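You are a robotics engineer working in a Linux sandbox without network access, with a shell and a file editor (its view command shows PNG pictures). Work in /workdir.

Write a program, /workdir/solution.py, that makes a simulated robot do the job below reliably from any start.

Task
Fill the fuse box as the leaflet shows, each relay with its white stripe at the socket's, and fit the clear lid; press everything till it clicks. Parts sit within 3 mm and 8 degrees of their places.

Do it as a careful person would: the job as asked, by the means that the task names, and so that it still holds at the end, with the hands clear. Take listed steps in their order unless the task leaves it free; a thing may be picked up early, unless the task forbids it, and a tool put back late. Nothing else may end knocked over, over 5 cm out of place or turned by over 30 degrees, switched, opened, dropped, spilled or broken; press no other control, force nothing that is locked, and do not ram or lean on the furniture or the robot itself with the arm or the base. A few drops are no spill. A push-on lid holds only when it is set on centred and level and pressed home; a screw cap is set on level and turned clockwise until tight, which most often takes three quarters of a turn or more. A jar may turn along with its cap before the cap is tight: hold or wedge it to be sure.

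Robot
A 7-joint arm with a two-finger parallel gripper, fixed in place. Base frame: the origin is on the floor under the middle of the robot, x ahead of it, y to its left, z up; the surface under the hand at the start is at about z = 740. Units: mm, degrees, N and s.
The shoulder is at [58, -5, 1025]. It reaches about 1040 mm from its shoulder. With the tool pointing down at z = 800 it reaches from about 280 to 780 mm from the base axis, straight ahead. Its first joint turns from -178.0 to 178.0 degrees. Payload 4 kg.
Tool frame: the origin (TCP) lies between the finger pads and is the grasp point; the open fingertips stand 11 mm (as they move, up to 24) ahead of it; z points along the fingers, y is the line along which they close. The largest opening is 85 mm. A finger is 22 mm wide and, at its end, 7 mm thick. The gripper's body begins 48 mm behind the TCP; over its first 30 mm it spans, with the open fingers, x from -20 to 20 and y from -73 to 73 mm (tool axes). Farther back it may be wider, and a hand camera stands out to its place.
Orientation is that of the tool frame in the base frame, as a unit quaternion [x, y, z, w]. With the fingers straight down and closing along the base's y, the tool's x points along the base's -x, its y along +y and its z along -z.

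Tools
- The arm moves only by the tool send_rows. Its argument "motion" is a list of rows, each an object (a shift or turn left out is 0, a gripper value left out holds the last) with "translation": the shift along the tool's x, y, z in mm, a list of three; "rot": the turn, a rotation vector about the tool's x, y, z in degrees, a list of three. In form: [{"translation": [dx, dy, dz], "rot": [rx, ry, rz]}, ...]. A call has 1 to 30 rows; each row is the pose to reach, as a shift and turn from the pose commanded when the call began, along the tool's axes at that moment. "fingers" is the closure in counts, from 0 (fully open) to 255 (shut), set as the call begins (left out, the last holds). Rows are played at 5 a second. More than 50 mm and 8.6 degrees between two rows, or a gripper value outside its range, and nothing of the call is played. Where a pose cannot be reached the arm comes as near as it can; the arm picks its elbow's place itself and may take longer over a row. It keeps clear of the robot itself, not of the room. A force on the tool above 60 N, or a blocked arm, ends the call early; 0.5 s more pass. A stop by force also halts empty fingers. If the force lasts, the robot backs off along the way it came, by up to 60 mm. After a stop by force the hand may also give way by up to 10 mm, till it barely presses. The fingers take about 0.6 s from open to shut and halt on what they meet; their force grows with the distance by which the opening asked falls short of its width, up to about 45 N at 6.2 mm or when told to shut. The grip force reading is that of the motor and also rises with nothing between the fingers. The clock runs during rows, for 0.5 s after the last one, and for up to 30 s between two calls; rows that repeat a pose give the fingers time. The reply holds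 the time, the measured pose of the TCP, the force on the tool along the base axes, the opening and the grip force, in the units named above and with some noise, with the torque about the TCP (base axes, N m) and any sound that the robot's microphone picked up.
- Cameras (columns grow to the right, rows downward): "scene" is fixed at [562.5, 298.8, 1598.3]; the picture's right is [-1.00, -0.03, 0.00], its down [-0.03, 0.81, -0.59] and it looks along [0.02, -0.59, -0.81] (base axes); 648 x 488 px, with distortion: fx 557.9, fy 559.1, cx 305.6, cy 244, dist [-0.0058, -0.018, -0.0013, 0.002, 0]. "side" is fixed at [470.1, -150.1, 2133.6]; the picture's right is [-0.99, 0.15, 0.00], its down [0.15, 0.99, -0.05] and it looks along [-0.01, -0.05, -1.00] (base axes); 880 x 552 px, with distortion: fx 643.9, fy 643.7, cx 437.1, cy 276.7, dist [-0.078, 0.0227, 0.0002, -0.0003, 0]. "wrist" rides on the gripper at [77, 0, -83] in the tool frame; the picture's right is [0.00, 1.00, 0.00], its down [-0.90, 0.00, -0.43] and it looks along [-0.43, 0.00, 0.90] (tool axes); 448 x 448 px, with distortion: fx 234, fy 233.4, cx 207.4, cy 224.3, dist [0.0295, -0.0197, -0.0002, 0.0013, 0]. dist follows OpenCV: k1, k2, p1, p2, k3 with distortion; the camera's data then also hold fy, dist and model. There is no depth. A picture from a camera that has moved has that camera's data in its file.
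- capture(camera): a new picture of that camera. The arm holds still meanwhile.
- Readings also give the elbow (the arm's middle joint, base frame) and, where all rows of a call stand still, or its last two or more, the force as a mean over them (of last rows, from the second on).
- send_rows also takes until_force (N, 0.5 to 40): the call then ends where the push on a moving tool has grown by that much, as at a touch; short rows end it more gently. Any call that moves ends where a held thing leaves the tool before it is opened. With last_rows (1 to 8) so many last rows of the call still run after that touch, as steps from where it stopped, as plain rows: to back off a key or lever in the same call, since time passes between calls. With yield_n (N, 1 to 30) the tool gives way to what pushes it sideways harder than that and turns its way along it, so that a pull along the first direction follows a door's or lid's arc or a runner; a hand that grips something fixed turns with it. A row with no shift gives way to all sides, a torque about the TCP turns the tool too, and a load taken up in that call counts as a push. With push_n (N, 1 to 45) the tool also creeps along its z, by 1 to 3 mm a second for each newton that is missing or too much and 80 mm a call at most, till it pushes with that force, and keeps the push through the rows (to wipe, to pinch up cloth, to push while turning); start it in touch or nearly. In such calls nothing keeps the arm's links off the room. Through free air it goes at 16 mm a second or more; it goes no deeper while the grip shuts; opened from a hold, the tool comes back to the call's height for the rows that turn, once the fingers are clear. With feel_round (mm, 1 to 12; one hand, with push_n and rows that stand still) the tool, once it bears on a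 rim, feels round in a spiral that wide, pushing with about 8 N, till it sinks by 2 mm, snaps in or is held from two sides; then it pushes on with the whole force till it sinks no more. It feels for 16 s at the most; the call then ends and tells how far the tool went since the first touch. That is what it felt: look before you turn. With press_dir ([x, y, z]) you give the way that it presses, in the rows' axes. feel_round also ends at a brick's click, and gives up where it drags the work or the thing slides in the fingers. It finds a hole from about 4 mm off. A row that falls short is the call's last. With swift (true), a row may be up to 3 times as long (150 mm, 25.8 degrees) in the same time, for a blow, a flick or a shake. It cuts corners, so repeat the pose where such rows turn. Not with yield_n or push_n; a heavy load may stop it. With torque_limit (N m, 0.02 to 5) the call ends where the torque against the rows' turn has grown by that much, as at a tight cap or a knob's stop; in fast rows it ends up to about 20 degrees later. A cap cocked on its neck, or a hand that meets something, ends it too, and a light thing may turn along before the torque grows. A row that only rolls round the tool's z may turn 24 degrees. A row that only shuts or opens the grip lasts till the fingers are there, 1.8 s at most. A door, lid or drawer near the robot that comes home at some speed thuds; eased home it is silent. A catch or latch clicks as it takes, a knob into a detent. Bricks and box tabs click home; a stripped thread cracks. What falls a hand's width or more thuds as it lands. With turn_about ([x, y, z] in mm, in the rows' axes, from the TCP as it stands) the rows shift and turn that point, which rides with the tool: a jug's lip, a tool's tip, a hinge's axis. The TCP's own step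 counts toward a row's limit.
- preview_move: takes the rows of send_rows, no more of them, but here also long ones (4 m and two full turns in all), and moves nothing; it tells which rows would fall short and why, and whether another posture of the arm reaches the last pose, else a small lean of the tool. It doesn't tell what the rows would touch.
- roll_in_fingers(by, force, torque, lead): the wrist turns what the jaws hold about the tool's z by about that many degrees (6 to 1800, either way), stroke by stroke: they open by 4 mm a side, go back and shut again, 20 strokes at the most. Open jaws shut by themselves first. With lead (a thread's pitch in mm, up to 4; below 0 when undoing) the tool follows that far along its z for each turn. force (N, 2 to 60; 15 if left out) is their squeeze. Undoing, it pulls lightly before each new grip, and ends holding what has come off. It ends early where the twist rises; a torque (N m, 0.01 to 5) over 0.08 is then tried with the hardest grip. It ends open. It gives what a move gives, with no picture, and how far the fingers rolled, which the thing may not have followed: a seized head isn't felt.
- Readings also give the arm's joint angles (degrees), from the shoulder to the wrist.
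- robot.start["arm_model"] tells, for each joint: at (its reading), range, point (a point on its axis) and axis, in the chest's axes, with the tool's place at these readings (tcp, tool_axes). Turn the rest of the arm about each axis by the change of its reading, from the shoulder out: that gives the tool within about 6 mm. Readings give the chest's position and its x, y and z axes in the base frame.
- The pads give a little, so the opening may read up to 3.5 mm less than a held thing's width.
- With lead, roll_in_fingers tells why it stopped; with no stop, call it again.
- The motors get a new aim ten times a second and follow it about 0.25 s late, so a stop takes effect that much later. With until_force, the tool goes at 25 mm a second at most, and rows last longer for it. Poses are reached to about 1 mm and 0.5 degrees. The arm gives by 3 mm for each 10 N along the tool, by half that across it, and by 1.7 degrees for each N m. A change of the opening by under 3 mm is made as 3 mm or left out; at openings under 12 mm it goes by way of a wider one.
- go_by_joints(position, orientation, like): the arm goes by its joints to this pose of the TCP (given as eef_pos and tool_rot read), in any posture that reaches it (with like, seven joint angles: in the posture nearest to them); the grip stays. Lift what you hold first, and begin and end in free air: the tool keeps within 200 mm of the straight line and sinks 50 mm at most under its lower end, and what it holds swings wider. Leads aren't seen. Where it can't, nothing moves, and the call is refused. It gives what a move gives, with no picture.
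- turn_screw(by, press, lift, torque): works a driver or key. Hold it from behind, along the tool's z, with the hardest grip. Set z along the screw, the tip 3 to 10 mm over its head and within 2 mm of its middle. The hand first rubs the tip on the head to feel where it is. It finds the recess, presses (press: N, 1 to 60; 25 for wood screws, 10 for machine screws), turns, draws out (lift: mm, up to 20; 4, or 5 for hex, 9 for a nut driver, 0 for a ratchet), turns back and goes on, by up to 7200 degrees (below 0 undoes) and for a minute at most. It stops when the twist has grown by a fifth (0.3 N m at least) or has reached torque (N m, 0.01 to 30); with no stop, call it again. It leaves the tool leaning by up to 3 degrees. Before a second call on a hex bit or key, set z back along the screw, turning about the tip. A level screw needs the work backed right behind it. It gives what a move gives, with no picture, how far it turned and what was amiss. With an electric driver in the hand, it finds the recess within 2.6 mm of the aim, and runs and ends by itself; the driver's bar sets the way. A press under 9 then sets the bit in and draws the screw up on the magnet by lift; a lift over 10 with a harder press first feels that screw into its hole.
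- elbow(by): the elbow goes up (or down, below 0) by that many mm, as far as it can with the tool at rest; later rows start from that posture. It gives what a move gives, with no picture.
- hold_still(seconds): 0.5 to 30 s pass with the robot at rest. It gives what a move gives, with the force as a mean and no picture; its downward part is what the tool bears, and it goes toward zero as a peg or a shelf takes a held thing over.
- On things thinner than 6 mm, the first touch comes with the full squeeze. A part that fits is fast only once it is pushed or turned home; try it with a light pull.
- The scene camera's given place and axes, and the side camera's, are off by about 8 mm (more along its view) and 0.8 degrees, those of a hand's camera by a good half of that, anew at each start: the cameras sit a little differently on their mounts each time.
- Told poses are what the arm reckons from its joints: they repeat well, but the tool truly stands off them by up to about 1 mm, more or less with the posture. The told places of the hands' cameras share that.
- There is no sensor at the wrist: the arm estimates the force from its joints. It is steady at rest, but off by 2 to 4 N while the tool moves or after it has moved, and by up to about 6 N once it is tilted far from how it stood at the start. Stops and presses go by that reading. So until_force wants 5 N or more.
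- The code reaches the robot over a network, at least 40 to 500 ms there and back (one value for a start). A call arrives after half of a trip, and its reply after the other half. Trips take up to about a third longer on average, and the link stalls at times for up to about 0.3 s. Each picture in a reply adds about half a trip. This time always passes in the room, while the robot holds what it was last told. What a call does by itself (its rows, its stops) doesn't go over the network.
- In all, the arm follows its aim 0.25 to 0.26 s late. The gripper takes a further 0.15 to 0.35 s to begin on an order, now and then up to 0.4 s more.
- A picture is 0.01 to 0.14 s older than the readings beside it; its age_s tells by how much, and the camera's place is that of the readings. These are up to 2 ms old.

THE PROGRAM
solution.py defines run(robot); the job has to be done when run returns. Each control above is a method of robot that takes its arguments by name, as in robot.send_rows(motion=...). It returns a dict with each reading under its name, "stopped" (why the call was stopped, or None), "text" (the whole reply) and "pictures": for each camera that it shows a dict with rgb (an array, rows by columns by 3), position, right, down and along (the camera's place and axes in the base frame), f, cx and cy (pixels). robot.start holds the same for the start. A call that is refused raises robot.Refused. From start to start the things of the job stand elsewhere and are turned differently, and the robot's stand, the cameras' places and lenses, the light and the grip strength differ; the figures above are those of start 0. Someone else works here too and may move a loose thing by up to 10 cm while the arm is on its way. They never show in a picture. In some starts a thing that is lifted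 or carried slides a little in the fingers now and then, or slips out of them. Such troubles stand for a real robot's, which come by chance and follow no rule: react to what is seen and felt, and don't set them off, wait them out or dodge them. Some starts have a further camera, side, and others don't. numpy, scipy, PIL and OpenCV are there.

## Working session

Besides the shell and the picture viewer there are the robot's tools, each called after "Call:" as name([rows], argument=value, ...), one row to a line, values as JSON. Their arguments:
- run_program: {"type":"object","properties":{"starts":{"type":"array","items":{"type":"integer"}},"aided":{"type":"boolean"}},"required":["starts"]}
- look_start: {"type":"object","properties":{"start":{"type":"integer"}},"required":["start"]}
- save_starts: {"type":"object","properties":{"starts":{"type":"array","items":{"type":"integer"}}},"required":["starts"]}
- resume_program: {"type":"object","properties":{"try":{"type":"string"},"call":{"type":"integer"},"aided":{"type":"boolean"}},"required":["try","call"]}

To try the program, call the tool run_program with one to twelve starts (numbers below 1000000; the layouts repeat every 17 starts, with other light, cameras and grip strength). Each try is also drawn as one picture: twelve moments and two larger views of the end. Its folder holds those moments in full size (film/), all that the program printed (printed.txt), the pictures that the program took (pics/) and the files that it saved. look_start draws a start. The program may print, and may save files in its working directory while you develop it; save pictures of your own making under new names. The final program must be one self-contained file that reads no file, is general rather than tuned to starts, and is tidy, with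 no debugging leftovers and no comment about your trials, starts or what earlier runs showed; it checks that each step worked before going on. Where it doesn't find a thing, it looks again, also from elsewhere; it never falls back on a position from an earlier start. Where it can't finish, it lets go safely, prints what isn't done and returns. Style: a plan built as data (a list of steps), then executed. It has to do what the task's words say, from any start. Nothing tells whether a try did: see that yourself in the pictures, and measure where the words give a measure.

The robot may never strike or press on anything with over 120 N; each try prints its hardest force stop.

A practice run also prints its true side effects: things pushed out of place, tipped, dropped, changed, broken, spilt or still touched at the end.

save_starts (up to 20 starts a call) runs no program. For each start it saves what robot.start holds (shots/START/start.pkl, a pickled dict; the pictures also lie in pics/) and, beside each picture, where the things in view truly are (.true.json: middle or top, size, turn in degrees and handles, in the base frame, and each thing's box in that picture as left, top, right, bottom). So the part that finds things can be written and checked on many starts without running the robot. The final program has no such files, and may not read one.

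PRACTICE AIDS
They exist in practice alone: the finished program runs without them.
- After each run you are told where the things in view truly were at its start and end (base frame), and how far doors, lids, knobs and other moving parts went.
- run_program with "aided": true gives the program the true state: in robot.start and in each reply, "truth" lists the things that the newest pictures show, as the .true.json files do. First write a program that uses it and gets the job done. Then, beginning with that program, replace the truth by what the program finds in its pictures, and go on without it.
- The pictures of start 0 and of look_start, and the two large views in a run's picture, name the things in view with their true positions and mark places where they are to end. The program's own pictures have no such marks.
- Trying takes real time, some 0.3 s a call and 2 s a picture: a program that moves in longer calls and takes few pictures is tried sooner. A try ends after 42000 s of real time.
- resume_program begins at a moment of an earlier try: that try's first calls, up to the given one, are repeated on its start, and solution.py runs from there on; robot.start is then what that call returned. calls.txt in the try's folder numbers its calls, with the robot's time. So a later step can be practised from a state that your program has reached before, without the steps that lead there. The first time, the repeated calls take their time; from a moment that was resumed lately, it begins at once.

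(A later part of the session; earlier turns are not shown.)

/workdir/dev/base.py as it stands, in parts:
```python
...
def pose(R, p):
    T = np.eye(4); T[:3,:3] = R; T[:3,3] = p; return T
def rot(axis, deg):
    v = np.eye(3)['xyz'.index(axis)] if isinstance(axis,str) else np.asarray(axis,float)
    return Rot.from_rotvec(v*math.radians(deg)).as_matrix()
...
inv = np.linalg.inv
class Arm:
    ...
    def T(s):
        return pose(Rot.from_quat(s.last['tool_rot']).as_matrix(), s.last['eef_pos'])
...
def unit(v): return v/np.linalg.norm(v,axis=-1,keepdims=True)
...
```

```bash
cd /workdir; ls runs dev; cut -c1-220 runs/004_start5/printed.txt | grep -v '^STOPPED' | head -120
```

```text
dev:
base.py
e1.py
e2.py

runs:
002_start16
003_start1
004_start5
move t=0.8 err [0.  0.  0.1] [-0. -0.  0.] F [0.0, 0.0, 0.1] op 85.1 q [-32.6, 13.4, 11.4, 81.2, -2.7, 85.6, -136.2]
goto t=8.3 None err [ 0.33  0.07 -0.1 ] [-0.21  0.09  0.18] q [-41.8, 58.5, 0.1, 25.7, 0.1, 95.7, -3.4] want [-42.  59.  -0.  26.   0.  96.  -3.]
move t=9.4 err [ 0.03 -0.03 -0.2 ] [-0.21  0.09  0.18] F [1.3, 0.7, -0.1] op 85.1 q [-41.8, 58.4, 0.1, 25.9, 0.1, 95.6, -3.4]
time_s: 9.4
eef_pos: [560.8, -447.8, 966.7]
tool_rot: [0.923, -0.384, 0.0, 0.002]
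wrist_force: [1.3, 0.7, -0.1]
mean force: [1.12, 0.68, -0.01]
wrist_torque: [-0.07, 0.13, 0.06]
opening: 85.1
grasp_force: 0.1
joint angles: [-41.8, 58.4, 0.1, 25.9, 0.1, 95.6, -3.4]
elbow: [324.0, -243.0, 1244.9]
joints allow a turn about the tool's z of: [180.0, -180.0]
chest position: [-0.1, 0.2, 1024.8]
chest axes: [[1.0, 0.0, 0.0], [0.0, 1.0, 0.0], [0.0, 0.0, 1.0]]
move t=10.5 err [ 0.03 -0.03 -0.2 ] [-0.21  0.09  0.18] F [1.1, 0.6, 0.0] op 85.1 q [-41.8, 58.4, 0.1, 25.9, 0.1, 95.6, -3.4]
goto t=12.1 None err [0.11 0.59 0.8 ] [-0.21  0.09  0.18] q [-41.7, 51.6, -0.3, 46.8, 0.4, 81.5, -3.7] want [-42.  52.  -0.  47.  -0.  82.  -3.]
move t=13.3 err [-0.09  0.19 -0.09] [-0.21  0.09  0.18] F [1.4, 0.2, 0.3] op 85.1 q [-41.8, 52.6, -0.2, 49.8, 0.4, 77.5, -3.7]
move t=15.2 err [-0.06 -0.14  0.45] [-0.14 -0.02  0.04] F [1.3, -0.2, 0.6] op 85.1 q [-40.9, 39.7, 0.1, 87.1, 1.7, 38.3, -5.3]
move t=16.8 err [0.62 0.44 0.08] [-0.04 -0.11  0.18] F [0.6, -0.3, -0.5] op 85.1 q [-37.5, 52.1, 0.0, 60.2, 0.0, 67.7, -7.7]
move t=18.4 err [ 0.06 -0.02  0.77] [0.   0.   0.18] F [-0.3, 0.3, -0.1] op 85.1 q [-45.9, 51.3, -0.1, 61.9, 0.0, 66.8, 0.6]
move t=19.5 err [-0.34  0.38 -0.5 ] [ 0.   -0.    0.18] F [0.7, 1.1, -0.7] op 85.1 q [-45.8, 47.4, 0.2, 55.5, -0.2, 77.1, 0.7]
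goto t=24.9 None err [-0.01 -0.01 -0.1 ] [ 0.11  0.04 -0.03] q [-43.9, 47.7, -0.4, 54.8, 0.3, 77.4, -91.5] want [-44.  48.  -0.  55.   0.  78. -91.]
move t=26.0 err [-0.01  0.29 -0.49] [ 0.11  0.04 -0.03] F [-0.5, 1.2, 0.9] op 85.1 q [-43.8, 48.9, -0.2, 57.6, 0.1, 73.5, -91.4]
move t=27.6 err [-0.04  0.26  0.35] [0.09 0.09 0.06] F [1.3, 0.6, -0.2] op 85.1 q [-29.4, 53.8, 7.6, 57.4, 9.2, 72.0, -104.1]
move t=29.1 err [-0.56  0.34 -0.32] [ 0.04 -0.11 -0.03] F [1.5, 0.1, -1.0] op 85.1 q [-37.3, 52.2, 0.2, 60.2, -0.3, 67.5, -97.4]
move t=30.7 err [-0.22  0.08  0.58] [ 0.19 -0.17 -0.03] F [0.4, 0.1, 0.7] op 85.1 q [-46.1, 51.4, -1.0, 61.8, 0.8, 66.7, -89.8]
move t=31.7 err [-0.12  0.48  0.5 ] [ 0.19 -0.17 -0.03] F [0.7, 0.8, -1.6] op 85.1 q [-45.8, 47.6, -0.2, 55.1, 0.1, 77.2, -89.4]
goto t=41.2 None err [ 0.21 -0.29 -0.1 ] [-0.06 -0.15  0.08] q [-39.9, 48.3, -0.9, 53.7, 0.8, 77.9, 84.0] want [-40.  48.  -0.  54.   0.  78.  85.]
move t=42.4 err [0.51 0.51 0.41] [-0.06 -0.15  0.23] F [2.1, 2.0, 0.2] op 85.1 q [-39.9, 49.3, -0.9, 56.6, 0.9, 74.0, 83.9]
move t=44.0 err [-0.26  0.04  0.35] [-0.13  0.11 -0.23] F [-0.3, 2.4, -0.1] op 85.1 q [-54.8, 52.6, -8.9, 60.8, -8.6, 68.2, 97.7]
move t=45.4 err [0.32 0.02 0.27] [0.   0.   0.08] F [0.1, 1.1, 0.4] op 85.1 q [-38.0, 52.3, -0.7, 59.8, 0.7, 67.8, 82.2]
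move t=47.0 err [ 0.16 -0.24  0.08] [0.   0.   0.08] F [0.6, 0.5, -1.7] op 85.1 q [-46.5, 51.6, -1.2, 61.5, 1.0, 66.9, 90.3]
move t=48.1 err [-0.04  0.06  1.  ] [-0.11 -0.04  0.08] F [0.8, 1.3, -1.8] op 85.1 q [-46.6, 47.7, -1.4, 54.8, 1.1, 77.4, 90.3]
goto t=55.7 None err [0.4 0.4 0.2] [ 0.24 -0.08  0.  ] q [-42.2, 50.4, 2.6, 49.4, -2.2, 80.2, -45.7] want [-43.  51.  -0.  49.   0.  80. -47.]
move t=56.9 err [-0.4   0.3   0.21] [ 0.24 -0.08  0.  ] F [0.4, -0.5, -0.1] op 85.1 q [-42.2, 51.3, 2.6, 52.4, -2.3, 76.3, -45.6]
move t=58.6 err [0.4  0.31 0.25] [-0.01 -0.06  0.08] F [0.3, 1.0, -1.4] op 85.1 q [-30.4, 44.1, 6.7, 78.0, 9.9, 50.0, -61.1]
move t=60.0 err [-0.02  0.23 -0.52] [0.24 0.24 0.16] F [1.0, 0.4, 0.0] op 85.1 q [-37.7, 52.0, -0.7, 60.7, 0.6, 67.0, -53.0]
move t=61.6 err [ 0.42 -0.03  0.18] [-0.08 -0.08  0.16] F [0.4, 1.1, -0.5] op 85.1 q [-45.9, 51.5, -0.5, 61.5, 0.4, 67.1, -44.7]
move t=62.6 err [-0.18  0.27  0.  ] [-0.16 -0.    0.16] F [0.1, -1.7, -2.3] op 85.1 q [-45.7, 47.6, 0.0, 55.1, 0.0, 77.4, -44.4]
goto t=67.7 None err [ 0.4  0.3 -0.5] [ 0.   -0.23  0.23] q [-40.9, 51.1, -1.6, 48.2, 1.4, 80.8, 39.4] want [-40.  51.  -0.  49.   0.  81.  40.]
move t=68.8 err [-0.1   0.    0.01] [ 0.   -0.23  0.23] F [0.6, 0.8, -0.5] op 85.1 q [-40.9, 51.9, -1.6, 51.3, 1.4, 76.9, 39.4]
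move t=70.6 err [-0.31  0.    0.45] [ 0.01  0.06 -0.11] F [1.1, 1.0, -0.6] op 85.1 q [-51.9, 43.2, -6.0, 80.3, -9.6, 47.0, 54.0]
move t=72.0 err [-0.17  0.28 -0.12] [-0.11 -0.23  0.11] F [0.2, -0.7, -0.2] op 85.1 q [-36.5, 52.1, 2.4, 60.3, -1.9, 67.7, 38.6]
move t=73.7 err [-0.33 -0.18  0.18] [-0.11 -0.11  0.11] F [0.9, -0.1, 0.0] op 85.1 q [-45.0, 51.3, 2.1, 61.9, -1.6, 66.8, 46.8]
move t=74.8 err [-0.03  0.32  0.7 ] [-0.23 -0.11  0.11] F [0.3, -0.2, -0.8] op 85.1 q [-44.9, 47.4, 2.2, 55.2, -1.5, 77.3, 46.6]
goto t=85.7 None err [0.35 0.14 0.1 ] [-0.11  0.02 -0.18] q [-32.9, 45.3, 20.6, 61.3, -15.0, 75.7, -153.4] want [ -33.   46.   20.   61.  -15.   76. -154.]
move t=86.8 err [-0.35 -0.06 -0.39] [-0.11  0.02 -0.18] F [0.4, 0.0, 0.1] op 85.1 q [-32.7, 46.6, 20.5, 64.0, -15.6, 72.0, -152.7]
move t=88.4 err [ 0.31  0.12 -0.16] [-0.11  0.02 -0.18] F [-0.9, 0.8, -0.2] op 85.1 q [-33.4, 51.4, 18.8, 61.7, -15.7, 69.2, -153.7]
move t=89.8 err [-0.31  0.02 -0.02] [-0.11  0.02 -0.18] F [0.3, -0.1, -0.6] op 85.1 q [-29.3, 53.1, 19.1, 59.9, -16.3, 69.4, -157.9]
move t=91.5 err [-0.07 -0.14  0.38] [-0.11  0.02 -0.18] F [0.5, -0.3, 0.3] op 85.1 q [-37.2, 52.4, 19.4, 61.4, -16.4, 68.7, -149.3]
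move t=92.5 err [0.13 0.46 0.2 ] [ 0.    0.   -0.18] F [0.5, 0.8, 0.7] op 85.1 q [-37.8, 48.5, 19.3, 54.7, -14.7, 78.8, -151.0]
no ik
move t=93.2 err [0.13 0.26 0.  ] [-0.11  0.02 -0.18] F [0.3, 0.7, 1.3] op 85.1 q [-37.9, 48.5, 19.3, 54.6, -14.7, 78.9, -151.0]
goto t=97.8 None err [ 0.09 -0.23  0.9 ] [ 0.04  0.21 -0.27] q [-53.8, 45.0, 0.3, 63.5, -20.4, 75.6, -74.8] want [-54.  45.   0.  64. -20.  75. -75.]
move t=99.2 err [-0.51  0.27 -0.2 ] [ 0.07  0.22 -0.13] F [1.4, 1.6, 1.7] op 85.1 q [-53.9, 49.9, 0.2, 69.6, -21.8, 65.4, -70.8]
move t=100.2 err [-0.51 -0.53  0.2 ] [ 0.03  0.33 -0.12] F [1.1, -0.1, -0.9] op 85.1 q [-53.3, 45.0, 1.4, 63.7, -21.1, 75.6, -74.5]
goto t=108.2 None err [ 0.13 -0.29  0.  ] [-0.14  0.14 -0.09] q [-30.0, 47.5, -1.6, 58.9, 20.6, 80.0, 69.2] want [-29.  48.  -0.  59.  20.  80.  70.]
move t=109.5 err [0.13 0.51 0.  ] [-0.14  0.14 -0.09] F [1.1, 0.0, -0.1] op 85.1 q [-29.8, 52.0, -1.0, 65.1, 21.3, 69.9, 65.5]
move t=110.6 err [-0.57  0.11  0.6 ] [-0.18  0.24 -0.08] F [1.9, -2.2, -1.0] op 85.1 q [-30.1, 47.3, -1.5, 59.1, 20.4, 79.8, 69.3]
goto t=122.3 None err [-0.22  0.04  0.3 ] [-0.1  -0.03 -0.13] q [-44.4, 28.9, 2.5, 94.2, -13.4, 39.0, -149.4] want [ -46.   29.    0.   94.  -11.   39. -151.]
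move t=123.7 err [-0.02  0.24 -0.2 ] [-0.08  0.08 -0.13] F [1.2, 0.3, -0.5] op 85.1 q [-45.5, 35.9, 0.7, 99.7, -16.9, 26.7, -144.8]
move t=124.9 err [-0.32  0.34  0.7 ] [-0.08  0.08 -0.13] F [0.5, 0.9, -0.9] op 85.1 q [-44.6, 28.8, 2.2, 94.3, -13.2, 38.9, -149.6]
goto t=127.9 None err [ 0.32 -0.42 -0.1 ] [-0.11  0.03  0.17] q [-2.4, 25.6, 54.3, 98.8, -22.4, 67.4, -152.1] want [  -4.   27.   53.   98.  -23.   67. -152.]
move t=128.8 err [ 0.32 -0.32 -0.1 ] [-0.07  0.14  0.17] F [1.4, -0.5, -1.7] op 85.1 q [-2.4, 25.5, 54.3, 98.8, -22.4, 67.4, -152.1]
goto t=132.0 None err [ 0.22 -0.22 -0.4 ] [0.09 0.24 0.24] q [-40.5, 19.6, -0.8, 97.4, 0.5, 63.0, -130.7] want [ -40.   20.   -0.   98.   -0.   63. -130.]
move t=132.9 err [ 0.22 -0.12 -0.5 ] [0.09 0.24 0.24] F [2.7, -0.8, -0.4] op 85.1 q [-40.4, 19.6, -0.7, 97.5, 0.5, 63.0, -130.7]
goto t=135.9 None err [ 0.52  0.08 -0.1 ] [-0.    0.26 -0.03] q [-41.0, 19.6, -1.5, 97.4, 0.8, 63.0, -85.9] want [-40.  20.  -0.  98.  -0.  63. -85.]
move t=136.8 err [ 0.52  0.08 -0.1 ] [-0.    0.26  0.08] F [1.1, 0.6, -0.2] op 85.1 q [-41.0, 19.6, -1.5, 97.5, 0.8, 63.0, -85.9]
goto t=139.9 None err [-0.18  0.58  0.1 ] [-0.1   0.24  0.02] q [-39.3, 19.4, 0.8, 97.7, -0.1, 62.9, -39.9] want [-40.  20.  -0.  98.  -0.  63. -40.]
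move t=140.8 err [-0.28  0.58  0.2 ] [-0.09  0.07  0.02] F [0.3, -0.9, -1.8] op 85.1 q [-39.3, 19.4, 0.8, 97.7, -0.1, 62.9, -39.9]
goto t=143.8 None err [ 0.12 -0.22  0.2 ] [-0.07 -0.22  0.06] q [-41.7, 19.7, -2.2, 97.2, 0.9, 63.3, 4.1] want [-40.  20.  -0.  98.  -0.  63.   5.]
move t=144.7 err [ 0.12 -0.12  0.2 ] [-0.07 -0.22  0.17] F [0.6, 1.2, 1.5] op 85.1 q [-41.7, 19.7, -2.2, 97.2, 0.9, 63.3, 4.0]
goto t=147.7 None err [-0.38  0.28 -0.3 ] [-0.22 -0.13  0.13] q [-40.3, 19.4, -0.5, 97.7, 0.4, 62.8, 49.6] want [-40.  20.  -0.  98.  -0.  63.  50.]
move t=148.7 err [-0.28  0.28 -0.3 ] [-0.22 -0.13  0.13] F [-1.2, 1.1, -0.9] op 85.1 q [-40.3, 19.4, -0.5, 97.7, 0.4, 62.8, 49.6]
goto t=151.6 None err [ 0.32 -0.42  0.1 ] [-0.05  0.1   0.08] q [-40.4, 19.5, -0.4, 97.6, 0.1, 62.8, 95.0] want [-40.  20.  -0.  98.  -0.  63.  95.]
move t=152.6 err [ 0.32 -0.32  0.1 ] [-0.05  0.1   0.08] F [0.4, 0.6, 0.1] op 85.1 q [-40.4, 19.5, -0.4, 97.6, 0.1, 62.8, 94.9]
goto t=155.6 None err [0.32 0.08 0.3 ] [-0.16 -0.01  0.02] q [-42.1, 19.5, -2.6, 97.6, 0.8, 62.8, 139.1] want [-40.  20.  -0.  98.  -0.  63. 140.]
goto t=163.7 None err [-0.52  0.62  0.4 ] [ 0.11 -0.04 -0.33] q [-39.6, 32.8, 2.3, 83.5, -1.5, 63.8, -2.6] want [-41.  33.  -0.  84.   0.  64.  -4.]
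move t=165.8 err [ 0.18 -0.58  0.4 ] [ 0.11 -0.04 -0.33] F [-0.8, 1.1, 0.4] op 85.1 q [-40.4, 44.2, 1.0, 92.0, -1.1, 43.9, -2.8]
move t=168.1 err [-0.32  0.12 10.6 ] [-0.04 -0.11 -0.23] F [0.2, 0.2, 1.6] op 85.1 q [-40.2, 47.1, 1.2, 92.9, -1.3, 40.1, -2.8]
0 85.1 [445.9, -333.1, 760.6] [0.2, 0.2, 1.6] stopped in row 8: the force on the tool changed by as much as was asked; the commanded pose now lies on the row's line, as far along as the tool got time_s: 168.1
eef_pos: [445.9, -333.1, 760.6]
tool_rot: [0.925, -0.381, -0.001, 0.0]
wrist_force: [0.2, 0.2, 1.6]
wrist_torque: [0.03, 0.01, 0.07]
opening: 85.1
grasp_force: 0.7
joint angles: [-40.2, 47.1, 1.2, 92.9, -1.3, 40.1, -2.8]
elbow: [292.1, -203.1, 1311.1]
joints allow a turn about the tool's z of: [220.0, -230.0]
chest position: [-0.1, 0.2, 1024.8]
chest axes: [[1.0, 0.0, 0.0], [0.0, 1.0, 0.0], [0.0, 0.0, 1.0]]
stopped in row 8: the force on the tool changed by as much as was asked; the commanded pose now lies on the row's line, as far along as the tool got
[446.1, -333.4, 760.6] [0.8, -0.1, 0.9]
move t=169.9 err [ 0.08 -0.18  0.3 ] [0.   0.   0.28] F [-1.2, 0.5, 0.1] op 85.1 q [-40.1, 44.1, 1.4, 92.2, -1.4, 43.7, -3.1]
move t=172.0 err [ 0.38 -0.48  0.1 ] [0.04 0.11 0.28] F [-1.2, 0.3, 0.6] op 65.1 q [-40.1, 44.1, 1.4, 92.2, -1.4, 43.6, -3.1]
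move t=174.0 err [ 0.28  0.52 17.3 ] [0.04 0.11 0.28] F [1.3, 0.8, 2.0] op 65.1 q [-40.0, 46.4, 1.5, 92.9, -1.6, 40.7, -3.1]
60 65.1 [446.5, -332.7, 767.3] [1.3, 0.8, 2.0] stopped in row 7: the force on the tool changed by as much as was asked; the commanded pose now lies on the row's line, as far along as the tool got 
[446.6, -332.9, 767.3] [1.3, 0.7, 1.4]
move t=175.8 err [ 0.28 -0.88 -0.1 ] [-0.02  0.26  0.28] F [2.6, -0.2, -1.2] op 65.1 q [-40.1, 44.1, 1.5, 92.2, -1.6, 43.5, -3.0]
move t=177.7 err [-0.42 -0.38 -0.3 ] [-0.02  0.26 -0.23] F [2.2, 0.3, -0.1] op 51.9 q [-40.2, 44.0, 1.4, 92.4, -1.4, 43.4, -2.6]
move t=179.5 err [-0.22 -0.68 20.3 ] [ 0.04  0.11 -0.23] F [-1.4, 1.1, 2.4] op 52.4 q [-40.1, 46.1, 1.5, 92.8, -1.6, 41.0, -2.5]
100 52.4 [446.0, -333.9, 770.3] [-1.4, 1.1, 2.4] stopped in row 6: the force on the tool changed by as much as was asked; the commanded pose now lies on the row's line, as far along as the tool got 
[446.1, -334.1, 770.4] [-1.4, 1.0, 1.4]
move t=181.3 err [ 0.08 -0.18  0.5 ] [-0.11  0.04  0.28] F [-1.0, 0.6, -1.4] op 51.9 q [-39.8, 44.0, 1.8, 92.2, -1.6, 43.7, -3.1]
move t=183.3 err [ 0.18  0.52 -0.3 ] [-0.11  0.04  0.18] F [0.3, 1.1, -1.2] op 42.0 q [-39.7, 44.1, 1.8, 92.2, -1.6, 43.7, -3.1]
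move t=185.0 err [6.80e-01 2.00e-02 2.19e+01] [-0.04 -0.11  0.18] F [2.0, 2.2, 0.6] op 42.5 q [-39.7, 46.0, 1.8, 92.6, -1.8, 41.5, -2.9]
130 42.5 [446.9, -333.2, 771.9] [2.0, 2.2, 0.6] stopped in row 6: the force on the tool changed by as much as was asked; the commanded pose now lies on the row's line, as far along as the tool got 
[447.1, -333.3, 772.0] [2.2, 2.1, -0.1]
move t=186.8 err [-0.82 -0.08 -0.1 ] [-0.26 -0.02  0.28] F [0.3, 2.6, -0.3] op 42.0 q [-39.8, 44.1, 1.9, 92.3, -1.7, 43.7, -2.9]
move t=188.8 err [-0.52  0.12 -0.2 ] [-0.11  0.04 -0.23] F [0.8, 1.2, 0.6] op 31.9 q [-39.8, 44.1, 1.8, 92.3, -1.6, 43.6, -2.6]
move t=190.6 err [-0.92 -0.18 22.9 ] [-0.11  0.04 -0.23] F [1.4, 1.0, 1.3] op 31.9 q [-39.9, 45.8, 1.7, 92.8, -1.7, 41.5, -2.4]
160 31.9 [445.3, -333.4, 772.9] [1.4, 1.0, 1.3] stopped in row 6: the force on the tool changed by as much as was asked; the commanded pose now lies on the row's line, as far along as the tool got 
[445.6, -333.5, 772.9] [2.2, 1.0, 0.4]
move t=192.4 err [0.68 0.12 0.  ] [-0.11  0.04  0.28] F [0.9, 0.0, -1.1] op 31.9 q [-39.6, 44.1, 2.0, 92.2, -1.8, 43.7, -2.9]
move t=194.3 err [0.78 0.42 0.1 ] [-0.11  0.04  0.18] F [0.7, 0.0, -0.8] op 22.0 q [-39.5, 44.1, 2.0, 92.2, -1.8, 43.8, -3.0]
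move t=196.0 err [ 0.38  0.22 23.8 ] [-0.11  0.04  0.28] F [0.3, 1.7, 0.8] op 22.0 q [-39.6, 45.7, 2.0, 92.6, -2.0, 41.7, -2.8]
190 22.0 [446.6, -333.0, 773.8] [0.3, 1.7, 0.8] stopped in row 5: the force on the tool changed by as much as was asked; the commanded pose now lies on the row's line, as far along as the tool got 
```

```bash
cd /workdir; cat > dev/vis.py <<'EOF'
import pickle,cv2,numpy as np
np.set_printoptions(precision=2,suppress=True,linewidth=200)
def grid(ims,n,name):
    ims=list(ims)
    while len(ims)%n: ims.append(ims[0]*0)
    cv2.imwrite(name,np.vstack([np.hstack(ims[i:i+n]) for i in range(0,len(ims),n)]))
def campose(p):
    C=np.eye(4); C[:3,:3]=np.c_[p['right'],p['down'],p['along']]; C[:3,3]=p['position']
    u,s,v=np.linalg.svd(C[:3,:3]); C[:3,:3]=u@v; return C
def proj(p,X,C=None):
    C=campose(p) if C is None else C
    x=(np.asarray(X,float)-C[:3,3])@C[:3,:3]; x=x[...,:2]/x[...,2:]
    k1,k2,p1,p2,k3=p['dist']; r=(x**2).sum(-1); g=1+k1*r+k2*r*r; a,b=x[...,0],x[...,1]
    return np.stack([p['f']*(a*g+2*p1*a*b+p2*(r+2*a*a))+p['cx'],p['fy']*(b*g+p1*(r+2*b*b)+2*p2*a*b)+p['cy']],-1)
EOF
python3 -c "
exec(open('dev/base.py').read());exec(open('dev/vis.py').read())
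L=pickle.load(open('runs/004_start5/log.pkl','rb'))
ims=[]
for l in L:
    if l['tag']=='hand' and 'scene' in l['pictures']:
        p=l['pictures']['scene']; T=l['cmd']; im=cv2.resize(p['rgb'][:,:,::-1],None,fx=2,fy=2,interpolation=cv2.INTER_CUBIC)
        for z in range(0,-300,-50):
            for ax,col in((0,(0,0,255)),(1,(0,255,0))):
                for k in range(-100,101,50):
                    P=np.array([0,0,z,1.]);P[ax]=k
                    u=proj(p,(T@P)[:3])*2+.5; cv2.circle(im,tuple(int(x) for x in u),2 if k<=0 else 3,col if k else (255,0,0),-1)
        c=(proj(p,(T@[0,0,-120,1])[:3])*2).astype(int); im=cv2.copyMakeBorder(im,400,400,400,400,0)
        ims.append(im[c[1]+400-260:c[1]+400+260,c[0]+400-230:c[0]+400+230])
grid(ims,4,'v/a.png')
ims=[l['pictures']['wrist']['rgb'][:,:,::-1] for l in L if l['tag']=='box' and 'wrist' in l['pictures']]
print(len(ims))
grid([i[:340] for i in ims[:20]],4,'v/b.png')
"
```

```text
27
```

View /workdir/v/a.png

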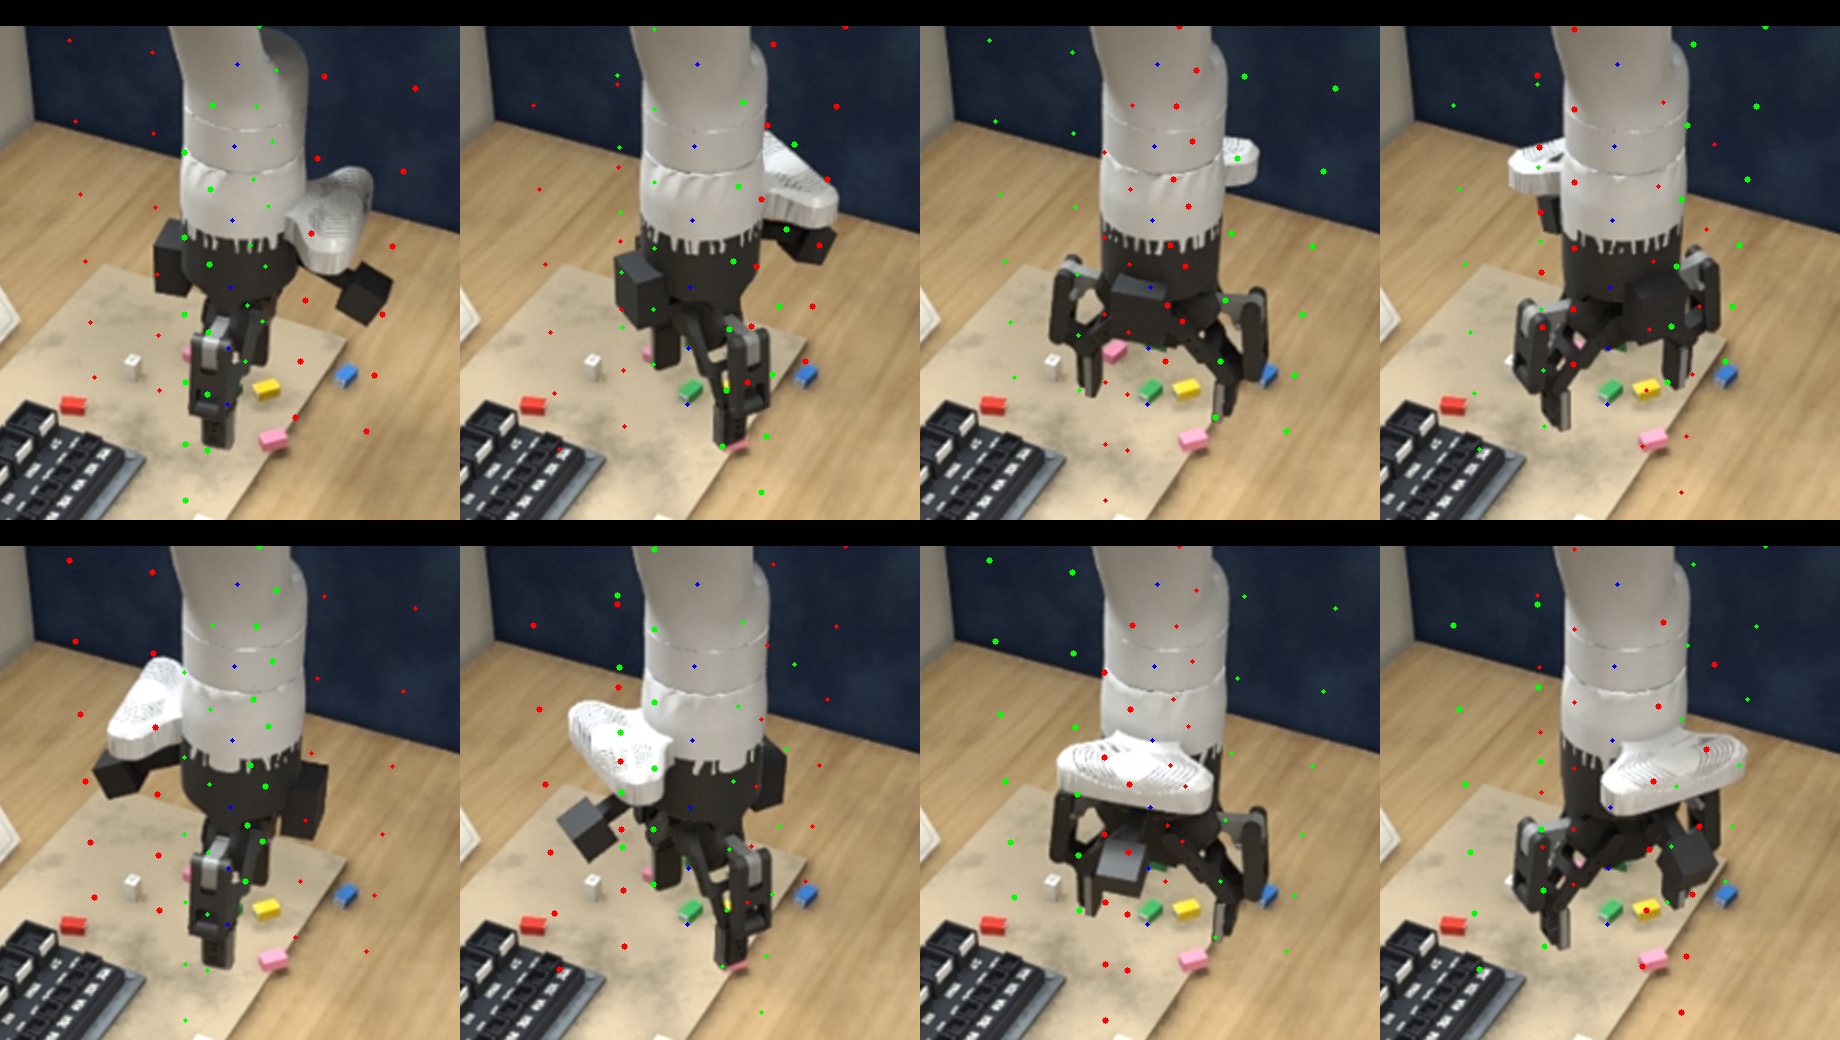

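View /workdir/v/b.png

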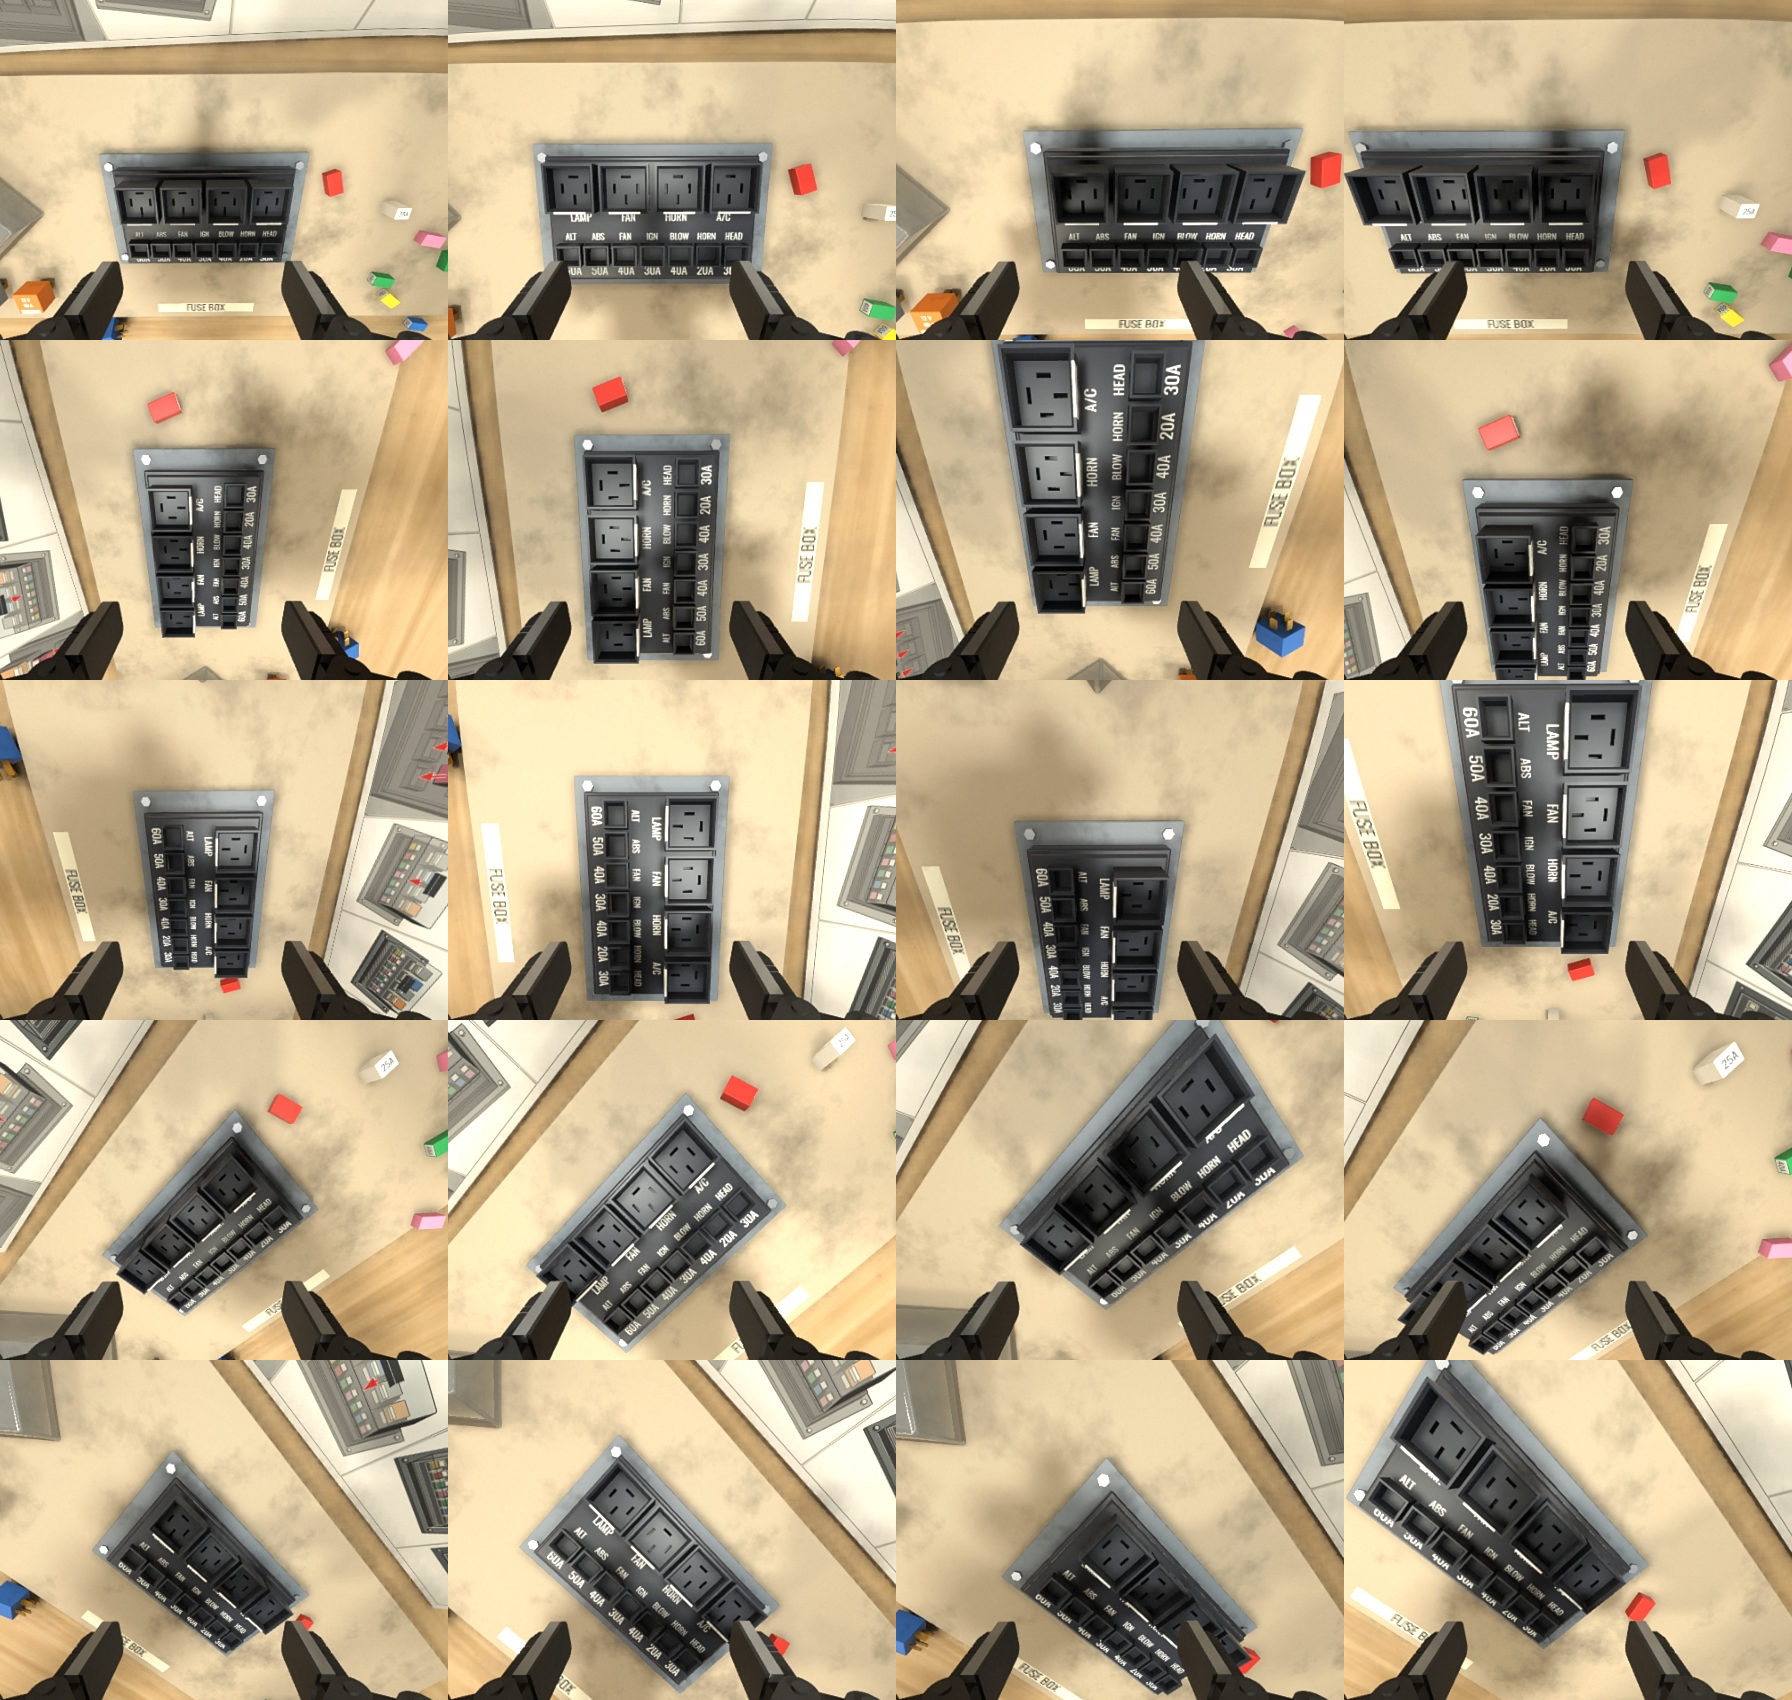

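```bash
cd /workdir; cat > dev/ba.py <<'EOF'
exec(open('dev/base.py').read());exec(open('dev/vis.py').read())
from scipy.optimize import least_squares
L=pickle.load(open('runs/004_start5/log.pkl','rb'))
V=[l for l in L if l['tag']=='box' and 'wrist' in l['pictures']]
B=pose(rot('z',-135),[524,-411,749])
def ortho(p,C,z,s=5,ex=(120,80),B=B):
    xs=np.arange(-ex[0]*s,ex[0]*s+1)/s; ys=-np.arange(-ex[1]*s,ex[1]*s+1)/s
    X,Y=np.meshgrid(xs,ys); P=np.stack([X,Y,X*0+z],-1)@B[:3,:3].T+B[:3,3]
    u=proj(p,P,C).astype(np.float32); return cv2.remap(p['rgb'][:,:,::-1],u[...,0],u[...,1],cv2.INTER_CUBIC),u
if __name__=='__main__':
    # track features between views through ortho images
    sift=cv2.SIFT_create(contrastThreshold=0.02)
    F=[]
    for l in V:
        p=l['pictures']['wrist']; im,u=ortho(p,campose(p),22,2,(200,160))
        m=((u[...,0]>5)&(u[...,0]<442)&(u[...,1]>5)&(u[...,1]<258)).astype(np.uint8); m=cv2.erode(m,np.ones((15,15)))
        k,d=sift.detectAndCompute(cv2.cvtColor(im,cv2.COLOR_BGR2GRAY),m)
        xy=np.array([q.pt for q in k],np.float32)
        uv=cv2.remap(u,xy[None,:,0]-.25,xy[None,:,1]-.25,cv2.INTER_LINEAR)[0]
        F.append((xy,uv,d))
    bf=cv2.BFMatcher(); M=[]
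    for i in range(len(V)):
        for j in range(i):
            for a,b in bf.knnMatch(F[i][2],F[j][2],k=2):
                if a.distance<0.7*b.distance and np.linalg.norm(F[i][0][a.queryIdx]-F[j][0][a.trainIdx])<50:
                    M.append((i,j,*F[i][1][a.queryIdx],*F[j][1][a.trainIdx]))
    M=np.array(M); print(len(M))
    p=V[0]['pictures']['wrist']; K=np.array([[p['f'],0,p['cx']],[0,p['fy'],p['cy']],[0,0,1]])
    def rays(u): 
        x=cv2.undistortPoints(u[:,None].copy(),K,p['dist'])[:,0]; return unit(np.c_[x,np.ones(len(x))])
    ra,rb=rays(M[:,2:4]),rays(M[:,4:6]); I,J=M[:,0].astype(int),M[:,1].astype(int)
    C0=np.array([campose(l['pictures']['wrist']) for l in V])
    def dT(x): return pose(Rot.from_rotvec(x[3:6]/100).as_matrix(),x[:3])
    def cams(x): return np.array([C0[i]@dT(x[:6])@dT(x[6+6*i:12+6*i]) for i in range(len(V))])
    def res(x):
        C=cams(x); a=np.einsum('nij,nj->ni',C[I,:3,:3],ra); b=np.einsum('nij,nj->ni',C[J,:3,:3],rb); t=C[J,:3,3]-C[I,:3,3]
        e=(np.cross(a,b)*t).sum(1)/np.sqrt((np.cross(a,t)**2).sum(1)+(np.cross(b,t)**2).sum(1))*234
        return np.r_[e/0.25,(x[6:].reshape(-1,6)/[.3,.3,.3,.15,.15,.15]).ravel(),x[:6]/20]
    r=least_squares(res,np.zeros(6+6*len(V)),loss='cauchy',max_nfev=30)
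    print(r.x[:6]); print(r.x[6:].reshape(-1,6).std(0), np.median(np.abs(r.fun[:len(M)]))*.25)
    C=cams(r.x); pickle.dump(C,open('dev/cams5.pkl','wb'))
    Tm=pose(Rot.from_quat(V[0]['tool_rot']).as_matrix(),V[0]['eef_pos']); print(inv(Tm)@C0[0]); print(inv(Tm)@C0[0]@dT(r.x[:6]))
    a=np.einsum('nij,nj->ni',C[I,:3,:3],ra); b=np.einsum('nij,nj->ni',C[J,:3,:3],rb); t=C[J,:3,3]-C[I,:3,3]; n=np.cross(a,b)
    s=(np.cross(t,b)*n).sum(1)/(n*n).sum(1); P=C[I,:3,3]+a*s[:,None]; ok=(np.linalg.norm(n,axis=1)>.3)&(np.abs(r.fun[:len(M)])<2)
    P=(P[ok]-B[:3,3])@B[:3,:3]; h,e=np.histogram(P[:,2],np.arange(-12,60,1.)+.5); print([(x+.5,y) for x,y in zip(e.tolist(),h.tolist()) if y>5])
EOF
time python3 dev/ba.py
```

```text
10043
[ 3.21  2.76 -5.92  0.16  0.06  0.18]
[0.12 0.16 0.23 0.07 0.06 0.04] 0.0981029919957825
[[ -0.    -0.9   -0.43  76.84]
 [  1.    -0.    -0.    -0.99]
 [  0.    -0.43   0.9  -82.89]
 [  0.     0.     0.     1.  ]]
[[ -0.    -0.9   -0.43  76.89]
 [  1.    -0.    -0.     2.23]
 [ -0.    -0.43   0.9  -89.42]
 [  0.     0.     0.     1.  ]]
[(0.0, 54), (1.0, 799), (2.0, 137), (3.0, 16), (4.0, 23), (5.0, 12), (6.0, 8), (9.0, 6), (11.0, 7), (12.0, 10), (13.0, 26), (14.0, 18), (31.0, 6), (32.0, 72), (33.0, 3514), (34.0, 625), (35.0, 8), (43.0, 18), (44.0, 9), (45.0, 87), (46.0, 12), (57.0, 17), (58.0, 21)]
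real	0m15.964s
user	0m22.286s
sys	0m0.715s
```

```bash
cd /workdir; python3 -c "
exec(open('dev/base.py').read());exec(open('dev/vis.py').read())
L=pickle.load(open('runs/004_start5/log.pkl','rb'))
for l in L:
    if 'wrist' in l['pictures']:
        p=l['pictures']['wrist']; C=campose(p)
        Tm=pose(Rot.from_quat(l['tool_rot']).as_matrix(),l['eef_pos'])
        Rt=C[:3,:3]@np.array([[0,1,0],[-.9028,0,-.43],[-.43,0,.9028]])
        print(l['tag'],np.round(l['joint angles']),(inv(Tm)@C)[:3,3], C[:3,3]-Tm[:3,3]-Rt@[77,0,-83], Rot.from_matrix(Rt.T@Tm[:3,:3]).as_rotvec(degrees=True))
"

```

```text
 [-42.  58.   0.  26.   0.  96.  -3.] [ 76.77  -1.06 -82.99] [ 0.78  1.09 -0.01] [-0.07  0.   -0.11]
box [-42.  53.  -0.  50.   0.  78.  -4.] [ 76.84  -0.99 -82.89] [ 0.79  1.02 -0.1 ] [-0.07  0.01 -0.14]
box [-41.  40.   0.  87.   2.  38.  -5.] [ 76.52  -1.48 -82.74] [ 0.94  1.41 -0.41] [-0.08 -0.03 -0.06]
box [-38.  52.   0.  60.   0.  68.  -8.] [ 76.85  -1.09 -82.94] [ 0.93  1.06 -0.1 ] [-0.12 -0.04 -0.11]
box [-46.  51.  -0.  62.   0.  67.   1.] [ 76.86  -1.02 -82.7 ] [ 0.75  1.03 -0.24] [-0.07  0.04 -0.1 ]
box [-44.  49.  -0.  58.   0.  74. -91.] [ 75.58  -0.12 -82.64] [ 1.25  1.04 -0.17] [ 0.02  0.14 -0.06]
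box [ -29.   54.    8.   57.    9.   72. -104.] [ 75.68   0.08 -83.48] [1.13 0.99 0.17] [-0.03  0.06 -0.1 ]
box [-37.  52.   0.  60.  -0.  68. -97.] [ 75.51  -0.03 -83.04] [1.35 0.85 0.11] [-0.13  0.05 -0.11]
box [-46.  51.  -1.  62.   1.  67. -90.] [ 75.28  -0.1  -83.22] [1.3  1.06 0.18] [ 0.03 -0.03 -0.08]
box [-40.  49.  -1.  57.   1.  74.  84.] [ 77.85  -0.22 -83.  ] [ 0.57  0.74 -0.07] [ 0.06 -0.05  0.01]
box [-55.  53.  -9.  61.  -9.  68.  98.] [ 78.11   0.22 -82.59] [ 0.91  0.78 -0.11] [ 0.04 -0.01 -0.14]
box [-38.  52.  -1.  60.   1.  68.  82.] [ 78.14   0.11 -83.  ] [0.88 0.72 0.01] [ 0.06  0.01 -0.06]
box [-46.  52.  -1.  62.   1.  67.  90.] [ 78.42  -0.18 -83.1 ] [0.9  1.13 0.08] [ 0.05 -0.01 -0.05]
box [-42.  51.   3.  52.  -2.  76. -46.] [ 76.08  -1.05 -82.9 ] [ 1.    1.   -0.01] [ 0.05  0.06 -0.02]
box [-30.  44.   7.  78.  10.  50. -61.] [ 76.03  -0.99 -83.21] [1.07 1.21 0.07] [ 0.03  0.12 -0.09]
box [-38.  52.  -1.  61.   1.  67. -53.] [ 76.15  -0.87 -83.38] [0.86 0.98 0.5 ] [-0.02  0.09  0.03]
box [-46.  52.  -0.  62.   0.  67. -45.] [ 76.08  -0.9  -83.21] [0.87 0.95 0.24] [0.01 0.02 0.01]
box [-41.  52.  -2.  51.   1.  77.  39.] [ 77.87  -1.01 -83.01] [ 1.    1.07 -0.11] [ 0.01 -0.09 -0.06]
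box [-52.  43.  -6.  80. -10.  47.  54.] [ 77.77  -0.77 -82.73] [0.68 0.84 0.02] [ 0.03  0.08 -0.09]
box [-36.  52.   2.  60.  -2.  68.  39.] [ 77.57  -0.69 -82.81] [ 0.71  0.87 -0.32] [-0.06 -0.1  -0.08]
box [-45.  51.   2.  62.  -2.  67.  47.] [ 77.93  -0.79 -82.76] [ 0.98  0.95 -0.28] [-0.04 -0.03 -0.08]
box [ -33.   47.   20.   64.  -16.   72. -153.] [ 76.25   1.05 -83.07] [1.14 0.54 0.13] [-0.    0.04 -0.05]
box [ -33.   51.   19.   62.  -16.   69. -154.] [ 76.51   1.15 -82.87] [ 0.95  0.75 -0.07] [ 0.01  0.04 -0.06]
box [ -29.   53.   19.   60.  -16.   69. -158.] [ 76.38   1.1  -82.97] [1.07 0.63 0.05] [-0.    0.06 -0.05]
box [ -37.   52.   19.   61.  -16.   69. -149.] [ 76.33   1.23 -82.86] [ 1.17  0.7  -0.03] [-0.02  0.07 -0.05]
box [-54.  50.   0.  70. -22.  65. -71.] [ 75.73  -0.43 -82.17] [ 1.37  0.85 -0.15] [0.04 0.11 0.  ]
box [-30.  52.  -1.  65.  21.  70.  66.] [ 78.06   0.11 -83.39] [ 0.75  0.88 -0.03] [-0.05 -0.02 -0.09]
box [ -46.   36.    1.  100.  -17.   27. -145.] [ 76.38   1.18 -82.88] [1.04 0.63 0.23] [-0.02  0.07 -0.11]
fingers0 [-40.  44.   1.  92.  -1.  44.  -3.] [ 76.74  -1.26 -82.66] [ 0.78  1.26 -0.27] [-0.    0.05 -0.14]
fingers60 [-40.  44.   1.  92.  -1.  44.  -3.] [ 76.94  -1.15 -82.66] [ 0.82  0.95 -0.3 ] [-0.03  0.03 -0.04]
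fingers100 [-40.  44.   1.  92.  -1.  43.  -3.] [ 77.03  -0.94 -83.06] [0.71 0.92 0.21] [-0.08  0.12 -0.07]
fingers130 [-40.  44.   2.  92.  -2.  44.  -3.] [ 77.28  -1.08 -82.64] [ 1.03  0.74 -0.28] [-0.    0.05 -0.13]
fingers160 [-40.  44.   2.  92.  -2.  44.  -3.] [ 76.72  -1.1  -82.94] [0.59 1.08 0.  ] [-0.    0.04 -0.06]
fingers190 [-40.  44.   2.  92.  -2.  44.  -3.] [ 76.92  -1.   -82.84] [ 0.77  0.96 -0.1 ] [-0.01  0.04 -0.15]
fingers210 [-40.  44.   2.  92.  -2.  44.  -2.] [ 76.88  -1.4  -82.91] [ 0.96  1.14 -0.07] [-0.01  0.   -0.05]
fingers230 [-40.  44.   2.  92.  -2.  44.  -2.] [ 76.81  -1.17 -82.91] [0.69 1.21 0.09] [-0.06  0.12 -0.06]
fingers255 [-39.  44.   2.  92.  -2.  44.  -2.] [ 76.93  -1.23 -82.84] [ 0.91  0.94 -0.2 ] [-0.04 -0.03 -0.01]
```

```bash
cd /workdir; cat > dev/ortho.py <<'EOF'
__name__='x'
exec(open('dev/ba.py').read())
C=pickle.load(open('dev/cams5.pkl','rb'))
import sys
def med(z,s=7,B=B):
    ims=[]
    for l,c in zip(V,C):
        im,u=ortho(l['pictures']['wrist'],c,z,s,(110,72),B); im=im.astype(np.float32)
        ok=(u[...,0]>2)&(u[...,0]<445)&(u[...,1]>2)&(u[...,1]<262); im[~ok]=np.nan; ims.append(im)
    m=np.nanmedian(ims,0); m=(255*(np.nan_to_num(m)/255)**0.55).astype(np.uint8)
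    for x in range(-100,101,10):
        cv2.line(m,((x+110)*s,0),((x+110)*s,10),(0,0,255)); cv2.putText(m,str(x),((x+110)*s-12,24),0,.45,(0,0,255))
    for y in range(-70,71,10):
        cv2.line(m,(0,(72-y)*s),(10,(72-y)*s),(0,0,255)); cv2.putText(m,str(y),(12,(72-y)*s+4),0,.45,(0,0,255))
    return m
for z in sys.argv[1:]: cv2.imwrite(f'v/o{z}.png',med(float(z)))
EOF
time python3 dev/ortho.py 33 45 57 5 2>/dev/null
```

```text
real	0m39.013s
user	0m33.347s
sys	0m7.510s
```

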